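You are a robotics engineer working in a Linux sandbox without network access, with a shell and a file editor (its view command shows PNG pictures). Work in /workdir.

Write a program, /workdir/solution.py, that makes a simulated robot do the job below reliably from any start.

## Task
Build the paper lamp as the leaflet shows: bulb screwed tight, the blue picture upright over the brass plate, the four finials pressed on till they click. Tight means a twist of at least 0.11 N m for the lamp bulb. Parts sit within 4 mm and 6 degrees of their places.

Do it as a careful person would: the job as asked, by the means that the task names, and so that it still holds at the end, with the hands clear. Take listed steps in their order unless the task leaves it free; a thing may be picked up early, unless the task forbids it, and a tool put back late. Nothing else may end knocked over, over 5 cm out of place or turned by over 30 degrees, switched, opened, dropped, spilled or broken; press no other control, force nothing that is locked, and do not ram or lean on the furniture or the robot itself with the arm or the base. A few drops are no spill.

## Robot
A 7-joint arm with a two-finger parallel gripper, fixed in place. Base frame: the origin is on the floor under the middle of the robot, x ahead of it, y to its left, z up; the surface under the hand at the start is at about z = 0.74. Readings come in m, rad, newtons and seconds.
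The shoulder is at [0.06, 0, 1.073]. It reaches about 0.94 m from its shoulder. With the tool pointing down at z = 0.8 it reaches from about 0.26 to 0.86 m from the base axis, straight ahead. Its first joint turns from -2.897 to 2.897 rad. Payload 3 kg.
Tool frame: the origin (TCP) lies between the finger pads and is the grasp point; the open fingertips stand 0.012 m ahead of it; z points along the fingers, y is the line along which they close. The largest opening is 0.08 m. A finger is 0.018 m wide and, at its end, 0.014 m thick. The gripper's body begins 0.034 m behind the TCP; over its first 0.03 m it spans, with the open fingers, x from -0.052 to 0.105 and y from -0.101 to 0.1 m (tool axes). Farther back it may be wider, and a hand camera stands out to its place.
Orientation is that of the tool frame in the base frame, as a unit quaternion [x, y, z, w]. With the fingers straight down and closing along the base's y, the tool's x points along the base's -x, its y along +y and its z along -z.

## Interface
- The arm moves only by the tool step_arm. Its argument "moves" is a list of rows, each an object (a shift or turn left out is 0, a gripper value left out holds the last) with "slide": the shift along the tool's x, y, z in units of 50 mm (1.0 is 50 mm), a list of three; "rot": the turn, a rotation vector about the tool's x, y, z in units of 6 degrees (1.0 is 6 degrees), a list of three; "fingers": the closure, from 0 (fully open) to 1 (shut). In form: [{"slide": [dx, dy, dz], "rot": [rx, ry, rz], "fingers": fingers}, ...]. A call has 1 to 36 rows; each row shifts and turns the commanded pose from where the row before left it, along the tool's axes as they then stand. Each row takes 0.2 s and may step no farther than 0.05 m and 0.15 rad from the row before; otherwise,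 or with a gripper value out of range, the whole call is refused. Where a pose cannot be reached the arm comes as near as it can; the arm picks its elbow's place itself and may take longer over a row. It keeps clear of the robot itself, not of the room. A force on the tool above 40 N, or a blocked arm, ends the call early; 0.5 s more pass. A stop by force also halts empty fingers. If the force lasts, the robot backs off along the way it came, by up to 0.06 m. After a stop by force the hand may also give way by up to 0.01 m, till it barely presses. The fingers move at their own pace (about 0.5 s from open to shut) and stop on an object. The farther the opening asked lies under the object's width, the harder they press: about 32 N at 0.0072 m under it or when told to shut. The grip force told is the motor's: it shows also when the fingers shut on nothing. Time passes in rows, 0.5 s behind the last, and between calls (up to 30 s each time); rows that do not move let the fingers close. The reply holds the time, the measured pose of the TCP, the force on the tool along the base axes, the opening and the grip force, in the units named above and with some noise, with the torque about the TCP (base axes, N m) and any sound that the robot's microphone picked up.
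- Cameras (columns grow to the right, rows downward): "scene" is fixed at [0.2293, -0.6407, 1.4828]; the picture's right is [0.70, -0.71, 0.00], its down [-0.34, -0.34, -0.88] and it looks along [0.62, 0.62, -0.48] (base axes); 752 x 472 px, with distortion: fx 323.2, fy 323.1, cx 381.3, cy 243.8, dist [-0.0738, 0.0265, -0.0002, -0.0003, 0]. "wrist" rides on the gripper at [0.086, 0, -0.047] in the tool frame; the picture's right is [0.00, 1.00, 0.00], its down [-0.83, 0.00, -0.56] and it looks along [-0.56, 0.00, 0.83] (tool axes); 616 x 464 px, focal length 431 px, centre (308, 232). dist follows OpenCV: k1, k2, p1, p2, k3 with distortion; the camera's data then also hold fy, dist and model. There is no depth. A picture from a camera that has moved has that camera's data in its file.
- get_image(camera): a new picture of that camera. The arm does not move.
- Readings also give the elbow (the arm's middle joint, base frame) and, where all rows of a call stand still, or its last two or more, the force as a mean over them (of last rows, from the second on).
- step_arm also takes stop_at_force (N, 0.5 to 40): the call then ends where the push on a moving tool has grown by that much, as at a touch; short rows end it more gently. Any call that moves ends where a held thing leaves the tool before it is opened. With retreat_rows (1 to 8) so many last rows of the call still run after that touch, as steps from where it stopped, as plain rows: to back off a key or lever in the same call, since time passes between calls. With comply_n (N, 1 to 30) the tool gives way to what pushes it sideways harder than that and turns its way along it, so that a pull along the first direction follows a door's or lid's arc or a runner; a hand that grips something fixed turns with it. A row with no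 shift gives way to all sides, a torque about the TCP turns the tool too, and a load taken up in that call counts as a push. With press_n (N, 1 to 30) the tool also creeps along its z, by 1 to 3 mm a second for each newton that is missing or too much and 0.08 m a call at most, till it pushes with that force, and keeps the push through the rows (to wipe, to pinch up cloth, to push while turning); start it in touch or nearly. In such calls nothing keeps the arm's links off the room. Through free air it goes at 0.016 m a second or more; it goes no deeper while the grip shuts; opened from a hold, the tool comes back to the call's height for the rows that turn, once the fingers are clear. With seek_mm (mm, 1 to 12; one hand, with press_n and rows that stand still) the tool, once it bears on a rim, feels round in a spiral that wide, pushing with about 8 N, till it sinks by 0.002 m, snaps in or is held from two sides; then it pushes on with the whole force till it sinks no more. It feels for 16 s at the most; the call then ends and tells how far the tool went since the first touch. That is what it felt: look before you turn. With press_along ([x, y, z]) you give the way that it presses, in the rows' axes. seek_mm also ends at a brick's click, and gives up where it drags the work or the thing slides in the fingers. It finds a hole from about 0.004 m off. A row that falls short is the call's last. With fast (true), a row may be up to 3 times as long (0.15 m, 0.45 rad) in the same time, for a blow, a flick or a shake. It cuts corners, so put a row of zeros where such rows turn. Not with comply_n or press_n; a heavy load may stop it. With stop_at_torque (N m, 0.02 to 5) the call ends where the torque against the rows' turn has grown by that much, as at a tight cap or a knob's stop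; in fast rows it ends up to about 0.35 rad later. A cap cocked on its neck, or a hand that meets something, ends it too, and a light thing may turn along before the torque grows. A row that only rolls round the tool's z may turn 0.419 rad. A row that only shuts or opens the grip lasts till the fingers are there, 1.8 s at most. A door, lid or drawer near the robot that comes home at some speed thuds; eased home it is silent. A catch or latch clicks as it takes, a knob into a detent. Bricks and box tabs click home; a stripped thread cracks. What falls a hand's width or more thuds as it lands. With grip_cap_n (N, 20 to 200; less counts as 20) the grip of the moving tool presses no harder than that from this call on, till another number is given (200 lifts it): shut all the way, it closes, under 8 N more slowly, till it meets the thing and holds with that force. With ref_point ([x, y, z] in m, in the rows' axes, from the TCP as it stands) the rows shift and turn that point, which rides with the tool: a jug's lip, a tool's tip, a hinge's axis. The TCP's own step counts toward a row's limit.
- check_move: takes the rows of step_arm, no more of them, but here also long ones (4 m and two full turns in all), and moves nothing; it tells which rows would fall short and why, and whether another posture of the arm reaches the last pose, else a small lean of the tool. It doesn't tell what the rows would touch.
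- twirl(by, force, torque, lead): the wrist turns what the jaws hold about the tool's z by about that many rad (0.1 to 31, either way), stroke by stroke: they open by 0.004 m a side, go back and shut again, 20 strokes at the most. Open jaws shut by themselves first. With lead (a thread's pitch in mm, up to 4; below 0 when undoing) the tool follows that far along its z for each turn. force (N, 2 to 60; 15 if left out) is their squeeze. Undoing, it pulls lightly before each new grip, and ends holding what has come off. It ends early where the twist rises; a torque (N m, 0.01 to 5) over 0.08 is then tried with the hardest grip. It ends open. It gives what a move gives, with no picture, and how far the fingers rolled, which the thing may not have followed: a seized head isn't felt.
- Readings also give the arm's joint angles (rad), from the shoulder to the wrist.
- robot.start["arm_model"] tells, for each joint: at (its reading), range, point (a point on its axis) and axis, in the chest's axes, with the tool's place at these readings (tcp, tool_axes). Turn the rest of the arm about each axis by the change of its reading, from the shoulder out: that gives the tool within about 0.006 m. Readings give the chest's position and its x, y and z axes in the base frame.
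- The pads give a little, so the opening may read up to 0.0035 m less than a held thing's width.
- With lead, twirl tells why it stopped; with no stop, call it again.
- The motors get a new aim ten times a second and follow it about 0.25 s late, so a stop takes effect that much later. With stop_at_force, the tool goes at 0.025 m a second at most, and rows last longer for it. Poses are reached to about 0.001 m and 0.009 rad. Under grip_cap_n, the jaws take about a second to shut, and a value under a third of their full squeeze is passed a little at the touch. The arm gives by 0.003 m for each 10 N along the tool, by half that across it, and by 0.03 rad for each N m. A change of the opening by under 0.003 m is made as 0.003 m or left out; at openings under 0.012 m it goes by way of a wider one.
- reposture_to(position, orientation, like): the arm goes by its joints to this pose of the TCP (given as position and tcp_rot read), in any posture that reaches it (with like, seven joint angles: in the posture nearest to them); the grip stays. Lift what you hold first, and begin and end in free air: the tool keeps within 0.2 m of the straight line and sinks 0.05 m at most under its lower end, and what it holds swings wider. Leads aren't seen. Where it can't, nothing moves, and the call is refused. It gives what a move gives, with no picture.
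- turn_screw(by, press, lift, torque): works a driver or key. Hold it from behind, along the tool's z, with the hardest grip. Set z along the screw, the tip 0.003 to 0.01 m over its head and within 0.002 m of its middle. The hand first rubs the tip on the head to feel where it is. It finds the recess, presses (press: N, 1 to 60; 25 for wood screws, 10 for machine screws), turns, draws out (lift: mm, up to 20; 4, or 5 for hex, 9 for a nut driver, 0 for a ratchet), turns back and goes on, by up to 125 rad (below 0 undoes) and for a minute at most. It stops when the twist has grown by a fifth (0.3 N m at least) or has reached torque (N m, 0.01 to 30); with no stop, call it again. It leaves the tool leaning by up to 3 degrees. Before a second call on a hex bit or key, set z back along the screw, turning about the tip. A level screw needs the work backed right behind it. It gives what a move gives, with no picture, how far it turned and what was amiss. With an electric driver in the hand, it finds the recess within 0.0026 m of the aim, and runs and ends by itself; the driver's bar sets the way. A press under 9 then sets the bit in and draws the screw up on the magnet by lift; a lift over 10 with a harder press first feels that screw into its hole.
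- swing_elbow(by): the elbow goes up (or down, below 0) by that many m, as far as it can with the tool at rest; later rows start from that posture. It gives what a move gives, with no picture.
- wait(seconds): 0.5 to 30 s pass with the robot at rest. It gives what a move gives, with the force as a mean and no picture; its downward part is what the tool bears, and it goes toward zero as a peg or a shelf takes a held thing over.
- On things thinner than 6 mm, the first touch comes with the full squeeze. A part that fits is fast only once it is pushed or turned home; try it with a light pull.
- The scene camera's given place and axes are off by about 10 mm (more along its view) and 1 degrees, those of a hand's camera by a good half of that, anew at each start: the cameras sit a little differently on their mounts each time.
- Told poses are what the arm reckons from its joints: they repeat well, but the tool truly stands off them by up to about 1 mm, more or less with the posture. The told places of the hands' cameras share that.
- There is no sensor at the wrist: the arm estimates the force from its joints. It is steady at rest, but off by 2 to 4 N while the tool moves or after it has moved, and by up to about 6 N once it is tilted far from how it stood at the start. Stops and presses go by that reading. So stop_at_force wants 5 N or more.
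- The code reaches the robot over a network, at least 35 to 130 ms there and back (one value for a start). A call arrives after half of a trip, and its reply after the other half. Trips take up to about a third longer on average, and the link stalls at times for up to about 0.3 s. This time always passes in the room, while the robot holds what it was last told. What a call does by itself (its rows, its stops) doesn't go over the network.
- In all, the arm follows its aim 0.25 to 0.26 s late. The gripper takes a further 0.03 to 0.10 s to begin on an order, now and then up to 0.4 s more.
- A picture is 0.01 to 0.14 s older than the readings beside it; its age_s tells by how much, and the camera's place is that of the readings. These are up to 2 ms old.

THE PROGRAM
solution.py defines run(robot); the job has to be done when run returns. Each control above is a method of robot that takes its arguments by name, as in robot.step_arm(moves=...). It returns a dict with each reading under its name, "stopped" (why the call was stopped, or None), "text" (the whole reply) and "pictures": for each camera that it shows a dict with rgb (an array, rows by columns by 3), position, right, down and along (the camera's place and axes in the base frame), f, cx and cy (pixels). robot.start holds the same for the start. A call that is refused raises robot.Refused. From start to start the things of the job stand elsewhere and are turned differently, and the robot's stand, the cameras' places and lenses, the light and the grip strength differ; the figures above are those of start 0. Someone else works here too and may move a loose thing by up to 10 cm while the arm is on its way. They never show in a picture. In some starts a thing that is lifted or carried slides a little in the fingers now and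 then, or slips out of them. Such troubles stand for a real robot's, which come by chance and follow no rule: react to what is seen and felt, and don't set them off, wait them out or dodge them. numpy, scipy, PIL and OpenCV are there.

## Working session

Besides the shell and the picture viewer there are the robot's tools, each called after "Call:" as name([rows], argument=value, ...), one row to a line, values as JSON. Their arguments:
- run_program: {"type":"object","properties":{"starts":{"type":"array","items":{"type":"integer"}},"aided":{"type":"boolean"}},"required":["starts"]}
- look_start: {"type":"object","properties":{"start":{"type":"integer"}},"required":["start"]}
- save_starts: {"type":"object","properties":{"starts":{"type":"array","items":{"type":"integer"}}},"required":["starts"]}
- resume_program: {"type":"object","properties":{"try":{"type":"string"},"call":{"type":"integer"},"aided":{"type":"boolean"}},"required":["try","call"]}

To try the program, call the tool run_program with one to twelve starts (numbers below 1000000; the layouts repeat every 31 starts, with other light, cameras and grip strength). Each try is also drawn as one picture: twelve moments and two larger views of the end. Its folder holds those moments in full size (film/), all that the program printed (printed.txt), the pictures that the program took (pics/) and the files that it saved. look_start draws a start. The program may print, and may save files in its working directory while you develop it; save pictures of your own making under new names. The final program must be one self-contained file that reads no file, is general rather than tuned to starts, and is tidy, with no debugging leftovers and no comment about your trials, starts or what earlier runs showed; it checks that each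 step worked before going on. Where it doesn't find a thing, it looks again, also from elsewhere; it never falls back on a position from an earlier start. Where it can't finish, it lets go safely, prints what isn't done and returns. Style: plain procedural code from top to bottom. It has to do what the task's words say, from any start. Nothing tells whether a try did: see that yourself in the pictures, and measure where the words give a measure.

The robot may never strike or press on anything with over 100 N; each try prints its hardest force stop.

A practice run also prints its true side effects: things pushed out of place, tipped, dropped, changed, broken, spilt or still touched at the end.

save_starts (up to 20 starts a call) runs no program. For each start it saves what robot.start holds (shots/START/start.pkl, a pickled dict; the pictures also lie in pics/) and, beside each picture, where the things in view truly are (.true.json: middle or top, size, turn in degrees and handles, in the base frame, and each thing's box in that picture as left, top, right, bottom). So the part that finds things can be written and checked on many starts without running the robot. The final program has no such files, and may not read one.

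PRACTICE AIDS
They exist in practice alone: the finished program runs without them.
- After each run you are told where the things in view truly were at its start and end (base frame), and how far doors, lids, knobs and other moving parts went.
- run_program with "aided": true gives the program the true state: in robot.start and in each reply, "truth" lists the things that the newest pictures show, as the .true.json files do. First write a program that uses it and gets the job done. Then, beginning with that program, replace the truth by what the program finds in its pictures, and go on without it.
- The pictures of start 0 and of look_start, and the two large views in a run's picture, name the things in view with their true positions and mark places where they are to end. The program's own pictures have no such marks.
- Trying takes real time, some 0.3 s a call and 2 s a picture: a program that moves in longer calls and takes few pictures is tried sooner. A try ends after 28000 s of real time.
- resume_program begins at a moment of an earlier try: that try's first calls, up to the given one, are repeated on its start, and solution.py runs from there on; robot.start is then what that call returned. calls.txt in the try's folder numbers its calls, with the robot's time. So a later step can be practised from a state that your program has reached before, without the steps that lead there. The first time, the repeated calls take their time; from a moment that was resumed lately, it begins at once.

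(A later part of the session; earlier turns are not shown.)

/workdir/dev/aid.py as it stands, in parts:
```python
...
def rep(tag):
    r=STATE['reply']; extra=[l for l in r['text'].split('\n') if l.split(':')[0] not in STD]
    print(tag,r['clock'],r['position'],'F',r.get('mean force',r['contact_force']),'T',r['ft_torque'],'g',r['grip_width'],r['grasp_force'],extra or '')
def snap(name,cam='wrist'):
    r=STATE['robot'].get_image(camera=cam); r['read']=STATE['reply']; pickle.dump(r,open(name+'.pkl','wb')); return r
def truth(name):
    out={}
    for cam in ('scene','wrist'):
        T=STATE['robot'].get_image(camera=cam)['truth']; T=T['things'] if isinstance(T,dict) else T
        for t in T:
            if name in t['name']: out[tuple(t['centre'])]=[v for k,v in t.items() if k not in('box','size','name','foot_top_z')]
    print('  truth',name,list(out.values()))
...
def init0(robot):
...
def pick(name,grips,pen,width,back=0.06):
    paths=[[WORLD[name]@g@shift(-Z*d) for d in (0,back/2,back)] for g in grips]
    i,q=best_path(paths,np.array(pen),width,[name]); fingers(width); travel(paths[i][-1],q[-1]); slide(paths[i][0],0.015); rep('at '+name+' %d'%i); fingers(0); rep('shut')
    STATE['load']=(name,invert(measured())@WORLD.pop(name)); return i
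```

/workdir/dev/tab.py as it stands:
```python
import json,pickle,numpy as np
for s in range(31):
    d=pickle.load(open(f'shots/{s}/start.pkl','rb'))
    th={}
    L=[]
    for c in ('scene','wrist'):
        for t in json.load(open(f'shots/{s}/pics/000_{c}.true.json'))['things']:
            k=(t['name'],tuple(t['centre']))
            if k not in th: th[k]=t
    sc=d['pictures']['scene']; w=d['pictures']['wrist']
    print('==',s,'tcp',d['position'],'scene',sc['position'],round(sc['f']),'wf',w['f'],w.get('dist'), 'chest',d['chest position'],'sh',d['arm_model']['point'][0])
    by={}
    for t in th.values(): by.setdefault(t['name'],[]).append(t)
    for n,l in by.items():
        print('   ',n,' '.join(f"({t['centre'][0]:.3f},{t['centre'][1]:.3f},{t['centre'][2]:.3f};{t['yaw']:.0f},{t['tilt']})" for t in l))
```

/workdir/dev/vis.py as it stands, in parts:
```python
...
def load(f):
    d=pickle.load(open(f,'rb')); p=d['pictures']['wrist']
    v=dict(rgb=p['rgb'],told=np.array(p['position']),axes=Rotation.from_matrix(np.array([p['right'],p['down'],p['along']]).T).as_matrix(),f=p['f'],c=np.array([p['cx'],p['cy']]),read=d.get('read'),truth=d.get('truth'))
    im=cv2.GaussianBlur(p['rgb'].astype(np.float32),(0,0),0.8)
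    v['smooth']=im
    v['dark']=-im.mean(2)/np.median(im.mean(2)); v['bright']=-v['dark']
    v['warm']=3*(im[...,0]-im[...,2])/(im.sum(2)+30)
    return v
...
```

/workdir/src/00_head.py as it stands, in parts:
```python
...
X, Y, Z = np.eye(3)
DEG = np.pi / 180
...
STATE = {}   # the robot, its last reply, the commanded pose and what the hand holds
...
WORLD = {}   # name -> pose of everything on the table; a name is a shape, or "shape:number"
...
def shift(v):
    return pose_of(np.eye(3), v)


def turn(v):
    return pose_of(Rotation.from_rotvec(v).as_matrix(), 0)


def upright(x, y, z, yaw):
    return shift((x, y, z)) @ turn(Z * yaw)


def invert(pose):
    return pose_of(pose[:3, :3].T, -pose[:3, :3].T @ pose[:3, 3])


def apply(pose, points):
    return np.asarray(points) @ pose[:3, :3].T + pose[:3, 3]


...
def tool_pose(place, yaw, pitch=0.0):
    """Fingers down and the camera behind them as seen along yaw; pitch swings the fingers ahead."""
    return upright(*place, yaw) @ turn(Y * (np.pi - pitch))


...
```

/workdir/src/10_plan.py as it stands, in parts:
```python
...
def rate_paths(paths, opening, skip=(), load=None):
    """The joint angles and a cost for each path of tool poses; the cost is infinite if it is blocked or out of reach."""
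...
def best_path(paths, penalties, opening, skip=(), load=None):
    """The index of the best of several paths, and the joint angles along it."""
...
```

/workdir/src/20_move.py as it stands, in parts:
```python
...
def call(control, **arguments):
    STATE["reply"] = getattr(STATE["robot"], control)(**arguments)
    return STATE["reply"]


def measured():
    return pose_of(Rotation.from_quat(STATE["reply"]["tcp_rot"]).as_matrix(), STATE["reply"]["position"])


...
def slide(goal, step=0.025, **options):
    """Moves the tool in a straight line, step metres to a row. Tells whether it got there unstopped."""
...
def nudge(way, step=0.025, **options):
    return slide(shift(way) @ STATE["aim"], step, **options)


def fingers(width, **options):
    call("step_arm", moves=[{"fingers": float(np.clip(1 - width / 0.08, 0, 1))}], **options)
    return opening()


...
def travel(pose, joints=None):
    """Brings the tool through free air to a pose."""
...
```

```bash
cd /workdir && cat src/10_plan.py src/20_move.py
```

```text
# ---------------------------------------------------------------- reach and clearance

def load_arm(start):
    model, chest = start["arm_model"], pose_of(np.array(start["chest axes"]).T, start["chest position"])
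    tool = Rotation.from_matrix(np.array(model["tool_axes"]).T).as_matrix()
    ARM.update(at=np.array(model["at"]), limits=np.array(model["range"]), points=apply(chest, model["point"]),
               axes=unit(np.array(model["axis"]) @ chest[:3, :3].T), tool=chest @ pose_of(tool, model["tcp"]))


def forward(joints):
    """The tool poses, joint places and joint axes for rows of joint angles."""
    moved, points, axes = np.tile(np.eye(4), (len(joints), 1, 1)), [], []
    for axis, point, angle in zip(ARM["axes"], ARM["points"], (joints - ARM["at"]).T[..., None, None]):
        points.append(moved[:, :3, :3] @ point + moved[:, :3, 3])
        axes.append(moved[:, :3, :3] @ axis)
        cross = np.cross(np.eye(3), axis)
        moved[:, :3, :3] = moved[:, :3, :3] @ (np.eye(3) + np.sin(angle) * cross + (1 - np.cos(angle)) * (cross @ cross))
        moved[:, :3, 3] = points[-1] - moved[:, :3, :3] @ point
    return moved @ ARM["tool"], np.stack(points, 1), np.stack(axes, 1)


def inverse(poses, joints, rounds=12, relax=False):
    """Joint angles for tool poses, from the given ones on; relax also brings the elbow upright."""
    low, high = ARM["limits"].T
    for count in range(rounds):
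        tool, points, axes = forward(joints)
        swing = Rotation.from_matrix(poses[:, :3, :3] @ tool[:, :3, :3].transpose(0, 2, 1)).as_rotvec()
        error = np.hstack([poses[:, :3, 3] - tool[:, :3, 3], 0.3 * swing])[..., None]
        rate = np.concatenate([np.cross(axes, tool[:, None, :3, 3] - points), 0.3 * axes], 2)
        pull = (joints * [0, 0, -0.3, 0, -0.05, 0, 0] * (relax and count < rounds - 5))[..., None]
        step = pull + rate @ np.linalg.solve(rate.transpose(0, 2, 1) @ rate + 2e-4 * np.eye(6),
                                             error - rate.transpose(0, 2, 1) @ pull)
        joints = joints + step[..., 0] * np.minimum(1, 0.5 / (np.abs(step).max(1) + 1e-9))
        joints[:, :6] = np.clip(joints[:, :6], low[:6], high[:6])
    return joints, np.linalg.norm(error[..., 0], axis=1)


def postures(paths):
    """For paths of tool poses (count, length, 4, 4): the best joint angles along each, and their cost."""
    low, high = ARM["limits"].T
    twists = (0, 1.5, -1.5)
    poses = np.concatenate([paths] * len(twists))
    joints = np.tile([0, 0.3, 0, 2.0, 0, 0.8, 0], (len(poses), 1))
    joints[:, 0] = np.arctan2(poses[:, 0, 1, 3], poses[:, 0, 0, 3])
    joints[:, 4] = np.repeat(twists, len(paths))
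    off = forward(joints)[0][:, :3, :3].transpose(0, 2, 1) @ poses[:, 0, :3, :3]
    joints[:, 6] = np.arctan2(off[:, 1, 0] - off[:, 0, 1], off[:, 0, 0] + off[:, 1, 1])
    joints, worst = inverse(poses[:, 0], joints, 26, relax=True)
    middle = (low[6] + high[6]) / 2
    joints[:, 6] = middle + wrap(joints[:, 6] - middle)
    along = [joints]
    for index in range(1, paths.shape[1]):
        joints, error = inverse(poses[:, index], joints, 9)
        along.append(joints)
        worst = np.maximum(worst, error)
    along = np.stack(along, 1)
    room = np.minimum(along - low, high - along).min((1, 2))
    room = np.minimum(room, along[..., 3].min(1) - 0.62)      # the elbow is straight at about 0.47
    cost = 0.1 * np.abs(along[:, 0, [2, 4]]).sum(1) + 0.3 * np.ptp(along, axis=1).max(1) + 2 * np.maximum(0.45 - room, 0)
    cost = np.where((worst < 0.001) & (room > 0.1), cost, np.inf).reshape(len(twists), -1)
    best, each = cost.argmin(0), np.arange(len(paths))
    return along[best * len(paths) + each], cost[best, each]


def boxes_of(shape, poses):
    """The poses (..., boxes, 4, 4) and half sizes of a shape's boxes."""
    return poses[..., None, :, :] @ np.array([shift(centre) for centre, _ in shape]), np.array([half for _, half in shape])


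def world_boxes(skip=()):
    parts = [boxes_of(SHAPES[kind_of(name)], pose) for name, pose in WORLD.items() if name not in skip]
    return np.concatenate([part[0] for part in parts]), np.concatenate([part[1] for part in parts])


def gaps(poses, halves, skip):
    """For boxes (count, boxes, 4, 4): how far each stays from the things on the table (5 cm at most)."""
    fixed, sizes = world_boxes(skip)
    centres = np.einsum("oji,nboj->nboi", fixed[:, :3, :3], poses[:, :, None, :3, 3] - fixed[:, :3, 3])
    rough = np.linalg.norm(np.maximum(np.abs(centres) - sizes, 0), axis=-1) - np.linalg.norm(halves, axis=1)[:, None]
    index, box, other = np.nonzero(rough < 0.05)
    own = (fixed[other, :3, :3].transpose(0, 2, 1) @ poses[index, box, :3, :3]).transpose(0, 2, 1)
    crossed = unit(np.cross(own[:, :, None], np.eye(3)).reshape(-1, 9, 3) + 1e-7 * X)
    axes = np.concatenate([np.broadcast_to(np.eye(3), own.shape), own, crossed], 1)
    apart = (np.abs(axes @ centres[index, box, other, :, None]) - np.abs(axes) @ sizes[other, :, None]
             - np.abs(axes @ own.transpose(0, 2, 1)) @ halves[box, :, None])
    result = np.full(poses.shape[:2], 0.05)
    np.minimum.at(result, (index, box), apart.max((1, 2)))
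    return result


def hand_gap(tools, opening, skip=(), load=None):
    """The clearance of the hand, and of a load (name, pose in the hand). Fingers may come closer than the rest."""
    fingers = [box for side in (1, -1) for box in (((0, side * (opening / 2 + 0.007), 0), (0.009, 0.007, 0.012)),
                                                   ((0, side * (opening / 2 + 0.012), -0.023), (0.0105, 0.012, 0.011)))]
    gap = gaps(*boxes_of(fingers + HAND, tools), skip)
    gap = np.minimum(5 * gap[:, :4].min(1), gap[:, 4:].min(1))
    if load:
        gap = np.minimum(gap, gaps(*boxes_of(SHAPES[kind_of(load[0])], tools @ load[1]), skip).min(1))
    return gap


def arm_gap(joints, skip=()):
    """The clearance of the forearm and the wrist."""
    tool, points, axes = forward(joints)
    flange = tool[:, :3, 3] - 0.207 * tool[:, :3, 2]
    links = np.tile(np.eye(4), (len(joints), 2, 1, 1))
    for link, (start, end, side) in enumerate([(points[:, 3], points[:, 4], axes[:, 3]), (points[:, 4], flange, axes[:, 5])]):
        along = unit(end - start)
        across = unit(np.cross(along, side))
        links[:, link, :3] = np.stack([np.cross(across, along), across, along, (start + end) / 2], 2)
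    return gaps(links, np.array([(0.085, 0.065, 0.22), (0.06, 0.055, 0.095)]), skip).min(1)


def rate_paths(paths, opening, skip=(), load=None):
    """The joint angles and a cost for each path of tool poses; the cost is infinite if it is blocked or out of reach."""
    paths = np.array(paths)
    gap = hand_gap(paths.reshape(-1, 4, 4), opening, skip, load).reshape(paths.shape[:2]).min(1)
    joints, cost = np.zeros(paths.shape[:2] + (7,)), np.full(len(paths), np.inf)
    free = np.flatnonzero(gap > 0.003)
    if len(free):
        joints[free], cost[free] = postures(paths[free])
        gap[free] = np.minimum(gap[free], arm_gap(joints[free].reshape(-1, 7), skip).reshape(len(free), -1).min(1))
    return joints, np.where(gap > 0.003, cost + 60 * np.maximum(0.015 - gap, 0), np.inf)


def best_path(paths, penalties, opening, skip=(), load=None):
    """The index of the best of several paths, and the joint angles along it."""
    joints, cost = rate_paths(paths, opening, skip, load)
    best = int(np.argmin(cost + penalties))
    if np.isinf(cost[best]):
        raise Trouble("no free way for the hand")
    return best, joints[best]


# ---------------------------------------------------------------- moving

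def call(control, **arguments):
    STATE["reply"] = getattr(STATE["robot"], control)(**arguments)
    return STATE["reply"]


def measured():
    return pose_of(Rotation.from_quat(STATE["reply"]["tcp_rot"]).as_matrix(), STATE["reply"]["position"])


def opening():
    return STATE["reply"]["grip_width"]


def slide(goal, step=0.025, **options):
    """Moves the tool in a straight line, step metres to a row. Tells whether it got there unstopped."""
    start = STATE["aim"]
    way = goal[:3, 3] - start[:3, 3]
    swing = Rotation.from_matrix(start[:3, :3].T @ goal[:3, :3]).as_rotvec()
    count = int(max(np.linalg.norm(way) / step, np.linalg.norm(swing) / min(4 * step, 0.12))) + 1
    rows = [{"slide": (way / count / 0.05 @ (start @ turn(swing * row / count))[:3, :3]).tolist(),
             "rot": (swing / count / (6 * DEG)).tolist()} for row in range(count)]
    for first in range(0, count, 36):
        stopped = call("step_arm", moves=rows[first:first + 36], **options)["stopped"]
        if stopped:
            break
    arrived = not stopped and np.linalg.norm(measured()[:3, 3] - goal[:3, 3]) < 0.004
    STATE["aim"] = goal if arrived else measured()
    return arrived


def nudge(way, step=0.025, **options):
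    return slide(shift(way) @ STATE["aim"], step, **options)


def fingers(width, **options):
    call("step_arm", moves=[{"fingers": float(np.clip(1 - width / 0.08, 0, 1))}], **options)
    return opening()


def sweep(start, end):
    return np.linspace(start, end, int(np.abs(end - start).max() / 0.04) + 3)


def sweep_gap(start, end):
    joints = sweep(start, end)
    return np.minimum(hand_gap(forward(joints)[0], opening(), load=STATE["load"]), arm_gap(joints))


def raised(joints, rise):
    """A posture with the tool higher up, and drawn in towards the robot if need be."""
    pose = shift(Z * rise) @ forward(joints[None])[0][0]
    for pull in np.arange(0, 0.3, 0.04):
        result, error = inverse((shift(-pull * unit(pose[:3, 3] * (1, 1, 0))) @ pose)[None], joints[None], 15)
        if error[0] < 0.002 and result[0, 3] > 0.8:
            break
    return np.clip(result[0], ARM["limits"][:, 0] + 0.05, ARM["limits"][:, 1] - 0.05)


def route(start, end):
    """Postures that lead from start to end with the most room, going over things if need be."""
    heights = forward(np.array([start, end]))[0][:, 2, 3]
    ends = min(sweep_gap(start, start)[0], sweep_gap(end, end)[0])
    best, best_gap = None, -np.inf
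    for height in (0, 0.92, 1.0, 1.08, 1.16, 1.24):
        over = [raised(joints, height - z) if height > z + 0.02 else joints for joints, z in zip((start, end), heights)]
        for stops in ([start, over[1], end], [start, over[0], end], [start, over[0], over[1], end]):
            stops = [b for a, b in zip([None] + stops, stops) if a is not b]
            gap = min(sweep_gap(a, b).min() for a, b in zip(stops, stops[1:]))
            if gap > min(0.025, ends - 0.002):
                return stops
            if gap > best_gap:
                best, best_gap = stops, gap
    if best_gap < min(0.004, ends - 0.004):
        raise Trouble("no free route")
    return best


def swing_to(start, end, pose=None):
    """Goes by the joints, in halves where the tool would stray far from the straight line."""
    tools = forward(sweep(start, end))[0]
    places = tools[:, :3, 3]
    stray = np.linalg.norm(places - np.linspace(places[0], places[-1], len(places)), axis=1).max()
    if stray > 0.12 or places[:, 2].min() < min(places[0, 2], places[-1, 2]) - 0.03:
        swing_to(start, (start + end) / 2)
        return swing_to((start + end) / 2, end, pose)
    pose = tools[-1] if pose is None else pose
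    try:
        stopped = call("reposture_to", position=pose[:3, 3].tolist(), like=end.tolist(),
                       orientation=Rotation.from_matrix(pose[:3, :3]).as_quat().tolist())["stopped"]
    except STATE["robot"].Refused as refusal:
        raise Trouble(f"the arm refused a move ({refusal})")
    STATE["aim"] = measured() if stopped else pose
    if stopped and np.linalg.norm(measured()[:3, 3] - pose[:3, 3]) > 0.01:
        raise Trouble(f"the arm was stopped on its way ({stopped})")


def travel(pose, joints=None):
    """Brings the tool through free air to a pose."""
    if joints is None:
        joints = best_path([[pose]], 0, opening(), load=STATE["load"])[1][0]
    stops = route(np.array(STATE["reply"]["joint angles"]), joints)
    for start, end in zip(stops, stops[1:]):
        swing_to(start, end, pose if end is joints else None)
```

```bash
cd /workdir && cat dev/aid.py dev/ex6.py dev/vis.py dev/cal1.py
```

```text
# ---- dev helpers (appended after src)
import pickle, json, os, time
np.set_printoptions(precision=4, suppress=True, linewidth=200)
STD=('clock','position','tcp_rot','contact_force','ft_torque','grip_width','grasp_force','joint angles','elbow','chest position','chest axes','mean force',"joints allow a turn about the tool's z of")
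def rep(tag):
    r=STATE['reply']; extra=[l for l in r['text'].split('\n') if l.split(':')[0] not in STD]
    print(tag,r['clock'],r['position'],'F',r.get('mean force',r['contact_force']),'T',r['ft_torque'],'g',r['grip_width'],r['grasp_force'],extra or '')
def snap(name,cam='wrist'):
    r=STATE['robot'].get_image(camera=cam); r['read']=STATE['reply']; pickle.dump(r,open(name+'.pkl','wb')); return r
def truth(name):
    out={}
    for cam in ('scene','wrist'):
        T=STATE['robot'].get_image(camera=cam)['truth']; T=T['things'] if isinstance(T,dict) else T
        for t in T:
            if name in t['name']: out[tuple(t['centre'])]=[v for k,v in t.items() if k not in('box','size','name','foot_top_z')]
    print('  truth',name,list(out.values()))
def lying(c,yaw,el=0):
    return upright(*c,yaw)@turn(Y*(np.pi/2-el))
def init0(robot):
    STATE.update(robot=robot,reply=robot.start,load=None); STATE['aim']=measured(); load_arm(robot.start)
    WORLD.update({'table':upright(0,0,TABLE,0),'base':upright(0.6052,-0.0133,0.773,90.35*DEG),'post rack':upright(0.7,0.29,0.764,0),'panel rack':upright(0.64,-0.27,0.768,0),
      'block':upright(0.48,-0.15,0.764,0),'frame':upright(0.5492,0.401,0.74,-4.2*DEG)})
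    for i,(y,a) in enumerate([(0.365,0),(0.315,-90),(0.265,90),(0.215,180)]): WORLD['post:%d'%i]=upright(0.7,y,0.764,a*DEG)
    for i,x in enumerate((0.715,0.665,0.615,0.565)): WORLD['panel:%d'%i]=upright(x,-0.27,0.746,-90*DEG)
    for i,(x,y,a) in enumerate([(0.454,0.196,-39),(0.567,0.148,143),(0.68,0.107,-169),(0.488,-0.082,-15)]): WORLD['finial:%d'%i]=lying((x,y,0.749),a*DEG)@shift(-Z*0.0155)
    WORLD['bulb']=lying((0.487,-0.247,0.7555),157.5*DEG,15*DEG)@shift(-Z*0.033)
    WORLD['leaflet']=upright(0.81,0.022,0.74,-104*DEG)@turn(-X*27*DEG)
def pick(name,grips,pen,width,back=0.06):
    paths=[[WORLD[name]@g@shift(-Z*d) for d in (0,back/2,back)] for g in grips]
    i,q=best_path(paths,np.array(pen),width,[name]); fingers(width); travel(paths[i][-1],q[-1]); slide(paths[i][0],0.015); rep('at '+name+' %d'%i); fingers(0); rep('shut')
    STATE['load']=(name,invert(measured())@WORLD.pop(name)); return i
def bulb(robot):
    opts=[(b,f) for b in range(30,70,5) for f in (0,1)]
    grips=[shift(Z*0.047)@turn(Y*(np.pi-b*DEG))@turn(Z*np.pi*f) for b,f in opts]
    i=pick('bulb',grips,[b/60 for b,f in opts],0.056)
    nudge(Z*0.08)
    base=WORLD['base']; held=STATE['load'][1]
    paths=[[base@upright(0,0,0.021+h,a*DEG)@invert(held) for h in (-0.014,0.004,0.05)] for a in range(0,360,20)]
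    i,q=best_path(paths,0,0.04)
    travel(paths[i][-1],q[-1]); slide(paths[i][1])
    nudge(-Z*0.025,0.002,stop_at_force=5)
    fingers(0.056); STATE['load']=None; p=measured(); slide(p@shift(-Z*0.06))
    top=tool_pose([*base[:2,3],p[2,3]],0); travel(shift(Z*0.07)@top); slide(top)
    for tq in (0.14,0.2,0.3):
        call('twirl',by=25,force=15,torque=tq,lead=3); rep('twirl'); STATE['aim']=measured(); truth('bulb')
    fingers(0.06); nudge(Z*0.08)
    WORLD['bulb']=base@shift(Z*0.001)
def run(robot):
    init0(robot); bulb(robot); base=WORLD['base']
    for k in range(4):
        name='post:%d'%k; yaw=yaw_of(WORLD[name])
        c=round(wrap(yaw-yaw_of(base))/(np.pi/2)); seat=base@turn(Z*c*np.pi/2)@shift((-0.06,-0.06,0))
        grips=[shift(Z*0.155)@tool_pose((0,0,0),-yaw+a*np.pi/2) for a in (0,)]
        pick(name,grips,[0],0.036,0.04); nudge(Z*0.035,0.01); rep('lift'); snap('p%da'%k); held=STATE['load'][1]
        over=seat@shift(Z*0.05)@invert(held); travel(over); slide(seat@shift(Z*0.019)@invert(held),0.01); rep('over'); snap('p%db'%k)
        nudge(-Z*0.022,0.002,stop_at_force=6); rep('down')
        call('step_arm',moves=[{}]*5,press_n=12); rep('press'); STATE['aim']=measured()
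        fingers(0.036); STATE['load']=None; WORLD[name]=seat; nudge(Z*0.05); truth('post')
    travel(tool_pose((0.5,0,1.1),0)); snap('q0')
    for k in range(4):
        name='panel:%d'%k; seat=base@turn(Z*(k+1)*np.pi/2)@shift((0,-0.06,0))
        grips=[shift(Z*0.152)@tool_pose((0,0,0),a*np.pi) for a in (0,1)]
        pen=[0 if np.isfinite(rate_paths([[seat@shift(Z*0.17)@g]],0.01)[1][0]) else 9 for g in grips]
        pick(name,grips,pen,0.03,0.04); nudge(Z*0.04,0.01); rep('lift'); snap('w%da'%k); held=STATE['load'][1]
        over=seat@shift(Z*0.195)@invert(held); travel(over); slide(seat@shift(Z*0.164)@invert(held),0.01); rep('over'); snap('w%db'%k)
        ok=nudge(-Z*0.02,0.002,stop_at_force=6); rep('down'); snap('w%dc'%k)
        if not ok: call('step_arm',moves=[{}]*5,press_n=10,seek_mm=3); rep('seek'); STATE['aim']=measured()
        nudge(Z*((seat@invert(held))[2,3]-0.003-STATE['aim'][2,3]),0.005,stop_at_force=8); rep('home')
        fingers(0.03); STATE['load']=None; WORLD[name]=seat; nudge(Z*0.05); truth('panel')
    travel(tool_pose((0.5,0,1.1),0)); snap('q1')
    grips=[shift(Z*0.052)@tool_pose((0,0,0),a*np.pi) for a in (0,1)]
    pick('frame',grips,[0,0],0.04); nudge(Z*0.04,0.01); rep('lift'); snap('fa'); held=STATE['load'][1]
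    paths=[[base@upright(0,0,0.16+h,a*np.pi)@invert(held) for h in (0.026,0.06)] for a in (0,1)]
    i,q=best_path(paths,0,0.014); travel(paths[i][1],q[1]); slide(paths[i][0],0.01); snap('fb')
    nudge(-Z*0.03,0.002,stop_at_force=8); rep('down'); fingers(0.04); STATE['load']=None; WORLD['frame']=base@shift(Z*0.16); nudge(Z*0.05); truth('frame')
    travel(tool_pose((0.5,0,1.1),0)); snap('q2')
import numpy as np, cv2, pickle
from scipy.spatial.transform import Rotation
TABLE=0.74
EYE = np.zeros(7)
def rot(v): return Rotation.from_rotvec(v).as_matrix()
def yawed(a): return rot([0,0,a])
def unit(v): return v/np.maximum(np.linalg.norm(v,axis=-1,keepdims=True),1e-12)
def load(f):
    d=pickle.load(open(f,'rb')); p=d['pictures']['wrist']
    v=dict(rgb=p['rgb'],told=np.array(p['position']),axes=Rotation.from_matrix(np.array([p['right'],p['down'],p['along']]).T).as_matrix(),f=p['f'],c=np.array([p['cx'],p['cy']]),read=d.get('read'),truth=d.get('truth'))
    im=cv2.GaussianBlur(p['rgb'].astype(np.float32),(0,0),0.8)
    v['smooth']=im
    v['dark']=-im.mean(2)/np.median(im.mean(2)); v['bright']=-v['dark']
    v['warm']=3*(im[...,0]-im[...,2])/(im.sum(2)+30)
    return v
def camera(v,eye=None):
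    eye=EYE if eye is None else eye
    return v['told']+v['axes']@eye[:3], v['axes']@rot(eye[3:6]), v['f']*(1+eye[6])
def project(v,P,eye=None):
    C,A,f=camera(v,eye); Q=(P-C)@A
    return v['c']-0.5+f*Q[...,:2]/np.maximum(Q[...,2:],1e-3)
def rays(v,px):
    C,A,f=camera(v); px=np.asarray(px,float)
    return C, np.concatenate([(px-v['c']+0.5)/f,np.ones(px.shape[:-1]+(1,))],-1)@A.T
def onplane(v,px,z):
    C,d=rays(v,px); return C+d*((z-C[2])/d[...,2:])
def sample(im,px):
    px=px.astype(np.float32)
    return cv2.remap(im,px[...,0],px[...,1],cv2.INTER_LINEAR,borderMode=cv2.BORDER_REPLICATE)
def box_edges(eye,c,half,step=0.008):
    P=[];M=[];ok=[]
    for k in range(3):
        i,j=(k+1)%3,(k+2)%3; n=step if isinstance(step,int) else 8
        for a in (-1,1):
            for b in (-1,1):
                p=np.zeros((n,3)); p[:,k]=np.linspace(-0.85,0.85,n)*half[k]; p[:,i]=a*half[i]; p[:,j]=b*half[j]; p+=c
                d=eye-p[0]; m=np.cross(np.eye(3)[k],d); m*=np.sign(m[i]*a+m[j]*b)
                P.append(p); M.append(np.tile(m,(n,1))); ok.append(np.full(n,(d[i]*a>0)!=(d[j]*b>0)))
    return np.vstack(P),np.vstack(M),np.hstack(ok)
def loop_edges(eye,pts,normals):
    T=np.cross([0,0,1.],normals); m=np.cross(T,eye-pts); m*=np.sign((m*normals).sum(1))[:,None]
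    return pts,m,eye[2]>pts[:,2]
def square(c,h,n):
    t=np.linspace(-0.6,0.6,n); P=[];N=[]
    for nx,ny in ((1,0),(0,1),(-1,0),(0,-1)):
        P.append(np.array(c)+h*np.c_[nx-ny*t,ny+nx*t,0*t]); N.append(np.tile([nx,ny,0.],(n,1)))
    return np.vstack(P),np.vstack(N)
def circle(c,r,n):
    a=np.arange(n)*2*np.pi/n; N=np.c_[np.cos(a),np.sin(a),0*a]; return np.array(c)+r*N,N
def lathe_edges(eye,c,prof,n):
    prof=np.array(prof,float); t=(np.arange(n)+0.5)/n
    zr=(prof[:-1,None]*(1-t[:,None])+prof[1:,None]*t[:,None]).reshape(-1,2); d=np.repeat(unit(np.diff(prof,axis=0)),n,0)
    e=eye-c; rho=np.hypot(*e[:2]); az=np.arctan2(e[1],e[0])
    cs=(zr[:,1]*d[:,0]+d[:,1]*(e[2]-zr[:,0]))/(d[:,0]*rho+1e-9)
    a=az+np.outer([1,-1],np.arccos(np.clip(cs,-1,1))).ravel(); zr=np.tile(zr,(2,1)); d=np.tile(d,(2,1))
    return c+np.c_[zr[:,1]*np.cos(a),zr[:,1]*np.sin(a),zr[:,0]],np.c_[d[:,0]*np.cos(a),d[:,0]*np.sin(a),-d[:,1]],np.tile(np.abs(cs)<0.98,2)
def place(R,t,eye,make):
    return [(P@R.T+t,M@R.T,ok,ch) for (P,M,ok),ch in make(R.T@(eye-t))]
def find_edges(v,groups,reach):
    C,A,f=camera(v); T=[];N=[];W=[]
    for P,M,ok,ch in groups:
        px=project(v,P); n=unit(M@A[:,:2]); off=np.arange(-reach-1.5,reach+1.6,0.5)
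        line=px[:,None]+off[:,None]*n[:,None]; side=n[:,None,::-1]*[1.2,-1.2]
        pr=sum(sample(v[ch],line+k*side) for k in (-1,0,1))/3
        g=pr[:,:-4]-pr[:,4:]; o=off[2:-2]
        i=1+np.argmax((g*np.exp(-0.5*(o/reach)**2))[:,1:-1],1); k=np.arange(len(i))
        for _ in range(2): i=np.clip(i+np.argmax(np.c_[g[k,i-1],g[k,i],g[k,i+1]],1)-1,1,len(o)-2)
        a,b,c=g[k,i-1],g[k,i],g[k,i+1]
        s=o[i]+0.25*np.clip((a-c)/np.minimum(a-2*b+c,-1e-9),-2,2)
        ins=(px>3).all(1)&(px<np.array(v['rgb'].shape[1::-1])-4).all(1)
        T.append(px+s[:,None]*n); N.append(n); W.append(ok*ins*(b>=np.maximum(a,c))*np.clip(b/0.06,0,1)**2)
    return np.vstack(T),np.vstack(N),np.hstack(W)
def fit(model,x0,sig,views,reaches,eyesig=None,dbg=None):
    x=np.array(x0,float); nx=len(x); sig=np.array(sig,float)
    for reach in reaches:
        J=[];r=[];W=[]
        for v in views:
            C=camera(v)[0]; g=model(x,C); T,N,w=find_edges(v,g,reach); k=w>0; T,N=T[k],N[k]
            pts=lambda g:np.vstack([a[0] for a in g])[k]
            P=pts(g); res=lambda P,eye=None:((project(v,P,eye)-T)*N).sum(1); r0=res(P)
            cols=[(res(pts(model(x+1e-5*np.eye(nx)[i],C)))-r0)/1e-5 for i in range(nx)]
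            if eyesig is not None: cols+=[(res(P,EYE+1e-5*np.eye(7)[i])-r0)/1e-5 for i in range(7)]
            J.append(np.array(cols).T); r.append(r0); W.append(w[k])
        parts=[len(a) for a in r]
        J=np.vstack(J); r=np.hstack(r); W=np.hstack(W)
        pr=x-x0; ps=sig
        if eyesig is not None: pr=np.r_[pr,EYE]; ps=np.r_[sig,eyesig]
        d=np.zeros(len(ps))
        for sc in np.geomspace(reach,max(0.5,reach/5),6):
            w=W/(1+((r+J@d)/sc)**2)**2
            H=J.T@(J*w[:,None])+np.diag(ps**-2.); d=-np.linalg.solve(H,J.T@(w*r)+pr/ps**2)
        x+=d[:nx]
        if eyesig is not None: EYE[:]+=d[nx:]
    e=r+J@d
    return x,np.sqrt(np.diag(np.linalg.inv(H))),[round(float(np.median(np.abs(a))),2) if len(a) else -1 for a in np.split(e,np.cumsum(parts)[:-1])]
def draw(v,groups,sc=2):
    im=cv2.resize(np.ascontiguousarray(v['rgb'][:,:,::-1]),None,fx=sc,fy=sc,interpolation=cv2.INTER_CUBIC)
    for P,M,ok,ch in groups:
        for p in project(v,P[ok]): cv2.circle(im,tuple(int(a) for a in np.round(((p+0.5)*sc-0.5)*4)),4,(0,255,0),-1,cv2.LINE_AA,2)
    return im
def ortho(v,o,u,w,half,res=0.0002,grid=0.01):
    a=np.arange(-half[0],half[0],res); b=np.arange(half[1],-half[1],-res)
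    P=np.array(o)+a[None,:,None]*np.array(u)+b[:,None,None]*np.array(w)
    px=project(v,P).astype(np.float32)
    im=cv2.remap(np.ascontiguousarray(v['rgb'][:,:,::-1]),px[...,0],px[...,1],cv2.INTER_CUBIC)
    im=(255*(im/255.)**0.7).astype(np.uint8); g=im.copy()
    for t in np.arange(-round(half[0]/grid),round(half[0]/grid)+1)*grid:
        x=int(round((t+half[0])/res)); cv2.line(g,(x,0),(x,len(b)),(255,255,0) if abs(t)>1e-9 else (0,0,255),1)
    for t in np.arange(-round(half[1]/grid),round(half[1]/grid)+1)*grid:
        y=int(round((half[1]-t)/res)); cv2.line(g,(0,y),(len(a),y),(255,255,0) if abs(t)>1e-9 else (0,0,255),1)
    return cv2.addWeighted(im,0.65,g,0.35,0)
import sys; sys.path.insert(0,'dev')
from vis import *
import glob,json
np.set_printoptions(precision=4,suppress=True,linewidth=170)
def base_model(x,eye):
    X,Y,Z,yaw,half,H,off,hole,sr,sh=x
    def make(e):
        g=[(box_edges(e,np.array([0,0,H/2]),np.array([half,half,H/2]),14),'dark')]
        for a in (-1,1):
            for b in (-1,1): g.append((loop_edges(e,*square([a*off,b*off,H],hole,4)),'dark'))
        P,N=circle([0,0,sh],sr,24); P,M,ok=loop_edges(e,P,N); g.append(((P,M,ok&(((e-P)*N).sum(1)<0)),'bright'))
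        g.append((lathe_edges(e,np.zeros(3),[(H+0.002,sr),(sh-0.002,sr)],4),'bright'))
        return g
    return place(yawed(yaw),np.array([X,Y,Z]),eye,make)
def calib(d,names,free=True):
    EYE[:]=0
    s=int(d.split('start')[1])%31
    tr=[t for c in('scene','wrist') for t in json.load(open(f'shots/{s}/pics/000_{c}.true.json'))['things'] if t['name']=='paper lamp base'][0]
    V=[load(f) for n in names for f in glob.glob(f'{d}/{n}.pkl')]
    x0=[*tr['centre'][:2],0.74,np.radians(tr['yaw']),0.08,0.03,0.06,0.0065,0.0165,0.054]
    es=[.006]*3+[.012]*3+[1e-5]
    x,sd,e=fit(base_model,x0,[.003,.003,.001,.02]+[1e-6]*6,V,[24,16,10,6],es)
    x,sd,e=fit(base_model,x,[.003,.003,.002,.02]+[2e-3]*6,V,[5,3,2,2,2],es[:6]+[0.01 if free else 1e-5])
    print(d[5:],(x[:3]-x0[:3])*1000,x[4:]*1000,'eye',np.round(EYE[:3]*1000,1),np.round(np.degrees(EYE[3:6]),2),round(EYE[6],4),e)
    return x,V
if __name__=='__main__':
    np.set_printoptions(precision=2)
    calib('runs/006_start0',['b?'])
    for d in sorted(glob.glob('runs/00[78]_*')): calib(d,['b?','s1'])
```

```bash
cd /workdir && ls runs runs/008_start33 && cat dev/mk.py && python3 dev/mk.py /tmp/m1.png 3 1 1 runs/008_start33/s{0,1,2}.pkl runs/008_start45/s{0,1,2}.pkl && python3 dev/tab.py | head -40
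```

```text
runs:
002_start1
004_start0
005_start7
006_start0
007_start52
008_start33
008_start34
008_start37
008_start38
008_start39
008_start45
008_start48
008_start49
008_start58
008_start62
009_start0
010_start0
011_start0

runs/008_start33:
b0.pkl
b1.pkl
b2.pkl
b3.pkl
calls.txt
f0.pkl
film
film.png
p0.pkl
p1.pkl
pics
printed.txt
s0.pkl
s1.pkl
s2.pkl
solution.py
w0.pkl
w1.pkl
import sys,pickle,numpy as np,cv2
# usage: mk.py out cols scale rot files...
out,cols,sc,rot=sys.argv[1],int(sys.argv[2]),float(sys.argv[3]),int(sys.argv[4])
ims=[]
for f in sys.argv[5:]:
    if f.endswith('.pkl'):
        d=pickle.load(open(f,'rb')); im=list(d['pictures'].values())[-1]['rgb'][:,:,::-1]
    else: im=cv2.imread(f)
    if rot: im=im[::-1,::-1]
    im=cv2.resize(np.ascontiguousarray(im),None,fx=sc,fy=sc,interpolation=cv2.INTER_CUBIC if sc>1 else cv2.INTER_AREA)
    cv2.putText(im,f.split('/')[-1][:-4],(4,16),0,0.55,(0,255,0),1)
    ims.append(im)
h=max(i.shape[0] for i in ims); w=max(i.shape[1] for i in ims)
ims=[cv2.copyMakeBorder(i,0,h-i.shape[0],0,w-i.shape[1],cv2.BORDER_CONSTANT) for i in ims]
while len(ims)%cols: ims.append(np.zeros_like(ims[0]))
cv2.imwrite(out,np.vstack([np.hstack(ims[i:i+cols]) for i in range(0,len(ims),cols)]))
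== 0 tcp [0.4342, 0.2168, 1.0124] scene [ 0.2293 -0.6407  1.4828] 323 wf 431.4 None chest [-0.0, 0.0002, 1.0729] sh [0.06, 0.0, 0.0]
    paper lamp base (0.605,-0.013,0.767;91,0)
    lamp post (0.700,0.365,0.847;0,0) (0.700,0.315,0.847;-90,0) (0.700,0.265,0.847;90,0) (0.700,0.215,0.847;180,0)
    white lattice panel (0.713,-0.270,0.825;-90,2) (0.663,-0.270,0.825;-90,2) (0.617,-0.270,0.825;-90,2)
    blue picture panel (0.563,-0.270,0.825;-90,2)
    lamp top frame (0.549,0.401,0.769;-4,0)
    lamp bulb (0.487,-0.247,0.755;-71,75)
    brass finial (0.454,0.196,0.749;-39,91) (0.567,0.148,0.749;143,91) (0.680,0.107,0.749;-169,91) (0.488,-0.082,0.749;-15,91)
== 1 tcp [0.3358, 0.4479, 1.0831] scene [0.3971 0.6407 1.3185] 316 wf 431.4 None chest [0.0003, -0.0001, 1.0732] sh [0.06, 0.0, 0.0]
    paper lamp base (0.729,-0.036,0.767;-73,0)
    lamp post (0.800,0.415,0.847;0,0) (0.800,0.365,0.847;-90,0) (0.800,0.315,0.847;90,0) (0.800,0.265,0.847;180,0)
    white lattice panel (0.813,-0.220,0.825;-90,2) (0.763,-0.220,0.825;-90,2) (0.717,-0.220,0.825;-90,2)
    blue picture panel (0.663,-0.220,0.825;-90,2)
    lamp top frame (0.678,0.466,0.769;-74,0)
    lamp bulb (0.574,0.203,0.755;163,75)
    brass finial (0.717,0.186,0.749;-13,91) (0.586,0.278,0.749;26,91) (0.558,0.010,0.749;-64,91) (0.619,0.115,0.749;31,91)
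== 2 tcp [0.41, 0.155, 1.0762] scene [0.4013 0.6423 1.4771] 342 wf 431.4 None chest [0.0001, -0.0001, 1.073] sh [0.06, 0.0, 0.0]
    paper lamp base (0.614,0.057,0.767;178,0)
    lamp post (0.750,0.365,0.847;0,0) (0.750,0.315,0.847;-90,0) (0.750,0.265,0.847;90,0) (0.750,0.215,0.847;180,0)
    white lattice panel (0.763,-0.270,0.825;-90,2) (0.713,-0.270,0.825;-90,2) (0.667,-0.270,0.825;-90,2)
    blue picture panel (0.613,-0.270,0.825;-90,2)
    lamp top frame (0.589,0.359,0.769;117,0)
    lamp bulb (0.736,-0.055,0.755;132,75)
    brass finial (0.829,0.019,0.749;-104,91) (0.481,-0.205,0.749;-84,91) (0.802,-0.196,0.749;126,91) (0.643,-0.114,0.749;92,91)
== 3 tcp [0.447, 0.0714, 1.0189] scene [0.4007 0.6425 1.4768] 384 wf 431.4 None chest [-0.0001, -0.0001, 1.0731] sh [0.06, 0.0, 0.0]
    paper lamp base (0.770,0.043,0.767;-98,0)
    lamp post (0.750,0.515,0.847;0,0) (0.750,0.465,0.847;-90,0) (0.750,0.415,0.847;90,0) (0.750,0.365,0.847;180,0)
    white lattice panel (0.763,-0.120,0.825;-90,2) (0.713,-0.120,0.825;-90,2) (0.667,-0.120,0.825;-90,2)
    blue picture panel (0.613,-0.120,0.825;-90,2)
    lamp top frame (0.607,0.472,0.769;61,0)
    lamp bulb (0.546,0.084,0.755;146,75)
    brass finial (0.764,0.180,0.749;-160,91) (0.727,0.244,0.749;-5,91) (0.496,-0.064,0.749;4,91) (0.467,-0.125,0.749;86,91)
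== 4 tcp [0.3939, 0.3982, 1.0193] scene [ 0.4082 -0.4911  1.3209] 398 wf 431.4 None chest [-0.0001, 0.0, 1.0731] sh [0.06, 0.0, 0.0]
    paper lamp base (0.693,0.157,0.767;-81,0)
    lamp post (0.750,0.515,0.847;0,0) (0.750,0.465,0.847;-90,0) (0.750,0.415,0.847;90,0) (0.750,0.365,0.847;180,0)
    white lattice panel (0.763,-0.120,0.825;-90,2) (0.713,-0.120,0.825;-90,2) (0.667,-0.120,0.825;-90,2)
    blue picture panel (0.613,-0.120,0.825;-90,2)
    lamp top frame (0.604,0.400,0.769;-97,0)
    lamp bulb (0.491,0.069,0.755;-37,75)
    brass finial (0.818,0.192,0.749;28,91) (0.520,0.209,0.749;-46,91) (0.550,0.081,0.749;116,91) (0.463,0.390,0.749;-140,91)Traceback (most recent call last):
  File "/workdir/dev/tab.py", line 15, in <module>
    print('   ',n,' '.join(f"({t['centre'][0]:.3f},{t['centre'][1]:.3f},{t['centre'][2]:.3f};{t['yaw']:.0f},{t['tilt']})" for t in l))
    ~~~~~^^^^^^^^^^^^^^^^^^^^^^^^^^^^^^^^^^^^^^^^^^^^^^^^^^^^^^^^^^^^^^^^^^^^^^^^^^^^^^^^^^^^^^^^^^^^^^^^^^^^^^^^^^^^^^^^^^^^^^^^^^^^^
BrokenPipeError: [Errno 32] Broken pipe
```

View /tmp/m1.png

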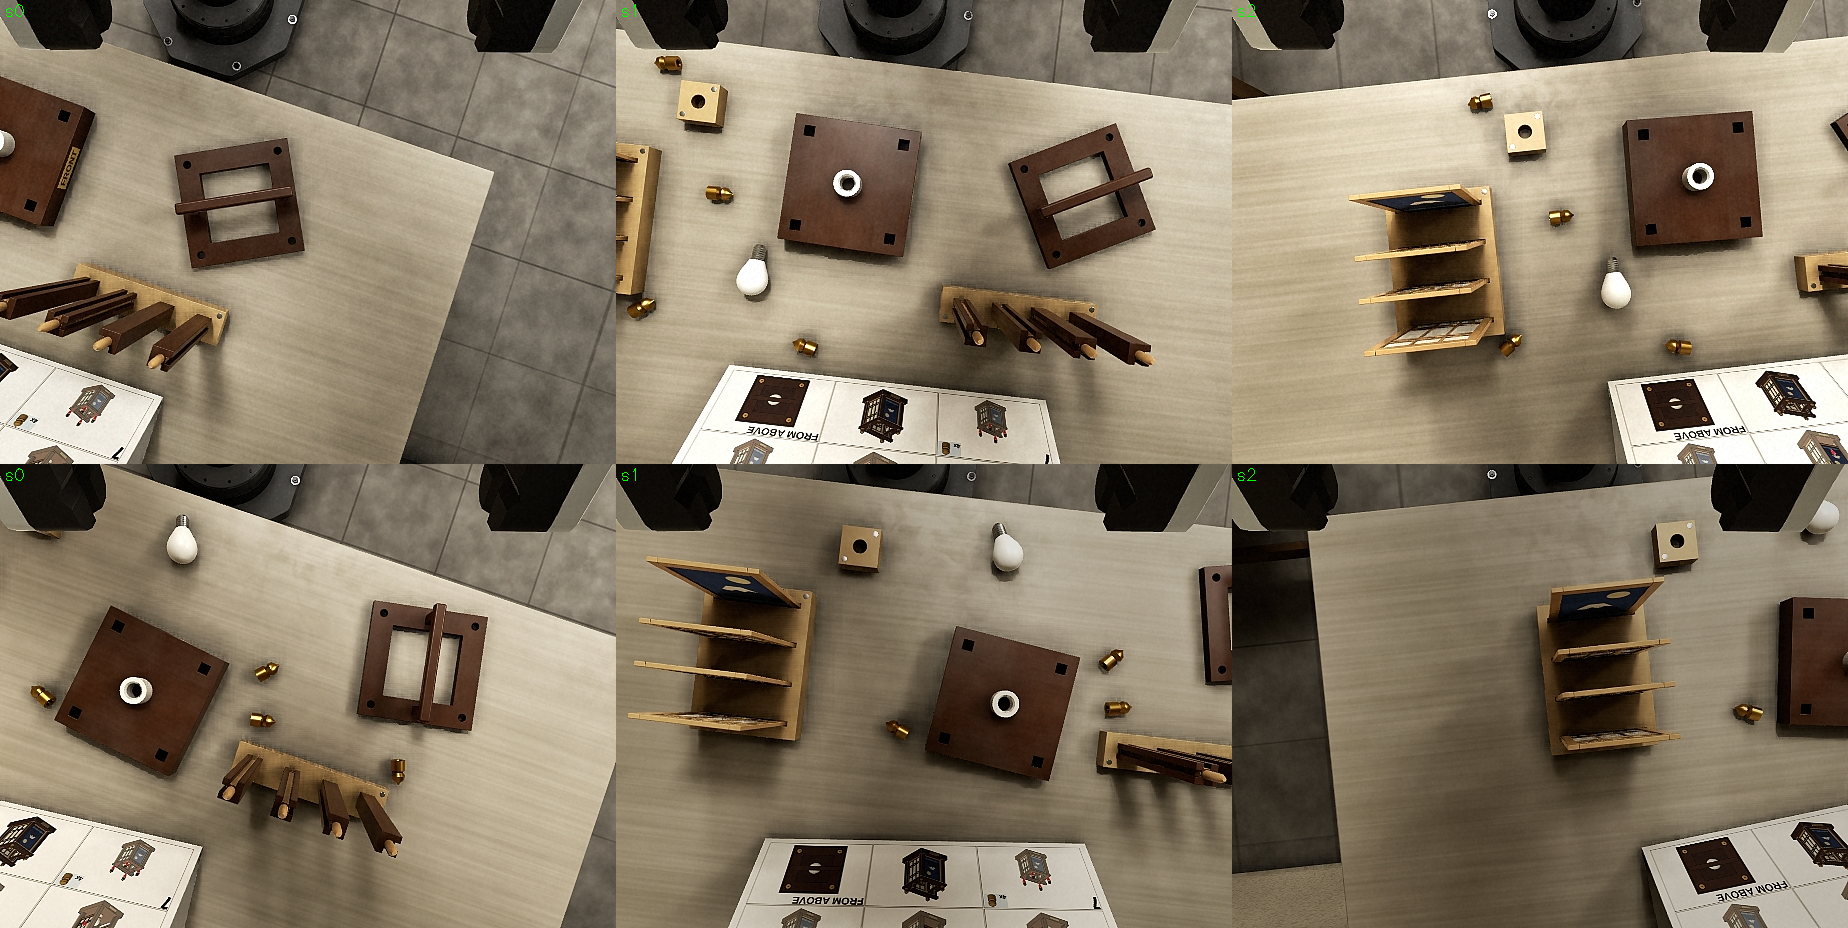

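```bash
cd /workdir && tail -5 runs/011_start0/calls.txt && tail -5 runs/011_start0/printed.txt && cat > dev/ex7.py <<'EOF'
def run(robot):
    if 'arm_model' not in robot.start:
        s=pickle.load(open('/workdir/shots/0/start.pkl','rb')); print(list(robot.start.keys())); robot.start['arm_model']=s['arm_model']
    init0(robot); base=WORLD['base']
    for k in range(4):
        WORLD['post:%d'%k]=base@turn(Z*k*np.pi/2)@shift((-0.06,-0.06,0))
        WORLD['panel:%d'%k]=base@turn(Z*k*np.pi/2)@shift((0,-0.06,0))
    WORLD['frame']=base@shift(Z*0.16); WORLD['bulb']=base
    free=[0,1,2,3]
    for k in (0,3,1,2):
        name='finial:%d'%k
        opts=[(a,f) for a in range(35,95,10) for f in (0,1)]
        grips=[shift(Z*0.013)@turn(Y*(np.pi-a*DEG))@turn(Z*np.pi*f) for a,f in opts]
        pp=[[WORLD[name]@g@shift(-Z*d) for d in (0,0.03,0.06)] for g in grips]
        c1=rate_paths(pp,0.034,[name])[1]; print(name,dict(zip(opts,c1.round(2))))
        cand=[(i,c,a) for i in range(len(opts)) if np.isfinite(c1[i]) for c in free for a in range(0,360,30)]
        paths=[[WORLD['post:%d'%c]@upright(0,0,0.172+h,a*DEG)@grips[i] for h in (0.002,0.02,0.05)] for i,c,a in cand]
        c2=rate_paths(paths,0.03,['post:%d'%c for c in range(4)])[1]
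        for c in free: print('  peg',c,sorted([(round(float(c2[j]),2),opts[i],a) for j,(i,cc,a) in enumerate(cand) if cc==c])[:4])
        j=int(np.argmin(c2+np.array([c1[i]+opts[i][1] for i,c,a in cand]))); i,c,a=cand[j]; free.remove(c); print('choose',opts[i],c,a)
        pick(name,[grips[i]],[0],0.034); nudge(Z*0.06); snap('k%da'%k); truth('finial')
        held=STATE['load'][1]; seat=WORLD['post:%d'%c]@upright(0,0,0.172,a*DEG)
        travel(seat@shift(Z*0.05)@invert(held)); slide(seat@shift(Z*0.015)@invert(held),0.01); rep('over'); snap('k%db'%k); truth('finial')
        nudge(-Z*0.018,0.002,stop_at_force=6); rep('down'); snap('k%dc'%k); truth('finial')
        if k in (0,1):
            call('step_arm',moves=[{}]*10,press_n=20,press_along=(-Z@STATE['aim'][:3,:3]).tolist()); rep('press'); STATE['aim']=measured(); truth('finial')
        fingers(0.034); STATE['load']=None; slide(STATE['aim']@shift(-Z*0.05)); WORLD[name]=seat; snap('k%dd'%k); truth('finial')
        fingers(0)
        paths=[[tool_pose(apply(seat,Z*(0.0335+0.012+h)),b*DEG) for h in (0.002,0.015,0.04)] for b in range(-90,91,30)]
        i,q=best_path(paths,0,0,[name]); travel(paths[i][2],q[2]); slide(paths[i][1])
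        nudge(-Z*0.025,0.002,stop_at_force=6); rep('touch')
        call('step_arm',moves=[{}]*10,press_n=28); rep('press'); STATE['aim']=measured(); nudge(Z*0.05); truth('finial')
    travel(tool_pose((0.5,0,1.1),0)); snap('q3')
EOF
cat src/00_head.py src/10_plan.py src/20_move.py dev/aid.py dev/ex7.py > solution.py
```

```text
182 346.7 s step_arm
183 346.7 s get_image
184 346.8 s get_image
185 349.8 s reposture_to
186 349.9 s get_image
at frame 0 330.8 [0.5489, 0.4012, 0.7917] F [-0.1, -1.2, 2.6] T [0.13, -0.11, -0.03] g 0.0403 0.0 
shut 331.8 [0.5487, 0.4011, 0.7916] F [-0.02, -1.16, 2.63] T [0.0, -0.15, -0.04] g 0.0136 32.3 
lift 333.4 [0.5491, 0.4011, 0.8325] F [-0.9, 0.0, -3.4] T [0.09, -0.1, 0.0] g 0.0136 31.8 
down 344.5 [0.6057, -0.0141, 0.9856] F [0.1, 0.8, 0.0] T [0.02, -0.12, -0.01] g 0.0136 32.3 ["stopped in row 16: the force on the tool changed by as much as was asked; the commanded pose now lies on the row's line, as far along as the tool got"]
  truth frame [[[0.606, -0.014, 0.963], 90.0, 0]]
```

Call:
resume_program(try="011_start0", call=185, aided=true)

```text
start 0: the program crashed; ended at 350 s after 0 calls; force stops 0; side effects: none; picture: runs/012_start0/film.png
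truly, at the start (base frame, m): paper lamp base middle [0.605, -0.013, 0.767], turned 91.0 degrees; lamp post middle [0.7, 0.365, 0.847], turned 0.0 degrees; lamp post middle [0.7, 0.315, 0.847], turned -90.0 degrees; lamp post middle [0.7, 0.265, 0.847], turned 90.0 degrees; lamp post middle [0.7, 0.215, 0.847], turned 180.0 degrees; white lattice panel middle [0.713, -0.27, 0.825], turned -90.0 degrees; white lattice panel middle [0.663, -0.27, 0.825], turned -90.0 degrees; white lattice panel middle [0.617, -0.27, 0.825], turned -90.0 degrees; blue picture panel middle [0.563, -0.27, 0.825], turned -90.0 degrees; lamp top frame middle [0.549, 0.401, 0.769], turned -4.0 degrees; lamp bulb middle [0.487, -0.247, 0.755], turned -71.0 degrees; brass finial middle [0.454, 0.196, 0.749], turned -39.0 degrees; brass finial middle [0.567, 0.148, 0.749], turned 143.0 degrees; brass finial middle [0.68, 0.107, 0.749], turned -169.0 degrees; brass finial middle [0.488, -0.082, 0.749], turned -15.0 degrees
truly, at the end (base frame, m): paper lamp base middle [0.605, -0.013, 0.767], turned 90.0 degrees; lamp post middle [0.545, -0.074, 0.857], turned 0.0 degrees; lamp post middle [0.545, 0.047, 0.857], turned -89.0 degrees; lamp post middle [0.666, -0.073, 0.857], turned 90.0 degrees; lamp post middle [0.665, 0.047, 0.857], turned 179.0 degrees; white lattice panel middle [0.605, 0.048, 0.853], turned -180.0 degrees; white lattice panel middle [0.545, -0.013, 0.853], turned -90.0 degrees; white lattice panel middle [0.606, -0.073, 0.853], turned 0.0 degrees; blue picture panel middle [0.665, -0.014, 0.853], turned 91.0 degrees; lamp top frame middle [0.606, -0.014, 0.963], turned 90.0 degrees; brass finial middle [0.454, 0.196, 0.749], turned -39.0 degrees; brass finial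 middle [0.567, 0.148, 0.749], turned 143.0 degrees; brass finial middle [0.488, -0.082, 0.749], turned -15.0 degrees
finial:0 {(35, 0): np.float64(inf), (35, 1): np.float64(inf), (45, 0): np.float64(inf), (45, 1): np.float64(inf), (55, 0): np.float64(inf), (55, 1): np.float64(inf), (65, 0): np.float64(inf), (65, 1): np.float64(inf), (75, 0): np.float64(inf), (75, 1): np.float64(inf), (85, 0): np.float64(inf), (85, 1): np.float64(inf)}
Traceback (most recent call last):
  File "solution.py", line 398, in run
    c2=rate_paths(paths,0.03,['post:%d'%c for c in range(4)])[1]
       ~~~~~~~~~~^^^^^^^^^^^^^^^^^^^^^^^^^^^^^^^^^^^^^^^^^^^^
  File "solution.py", line 225, in rate_paths
    gap = hand_gap(paths.reshape(-1, 4, 4), opening, skip, load).reshape(paths.shape[:2]).min(1)
numpy.exceptions.AxisError: axis 1 is out of bounds for array of dimension 1
```

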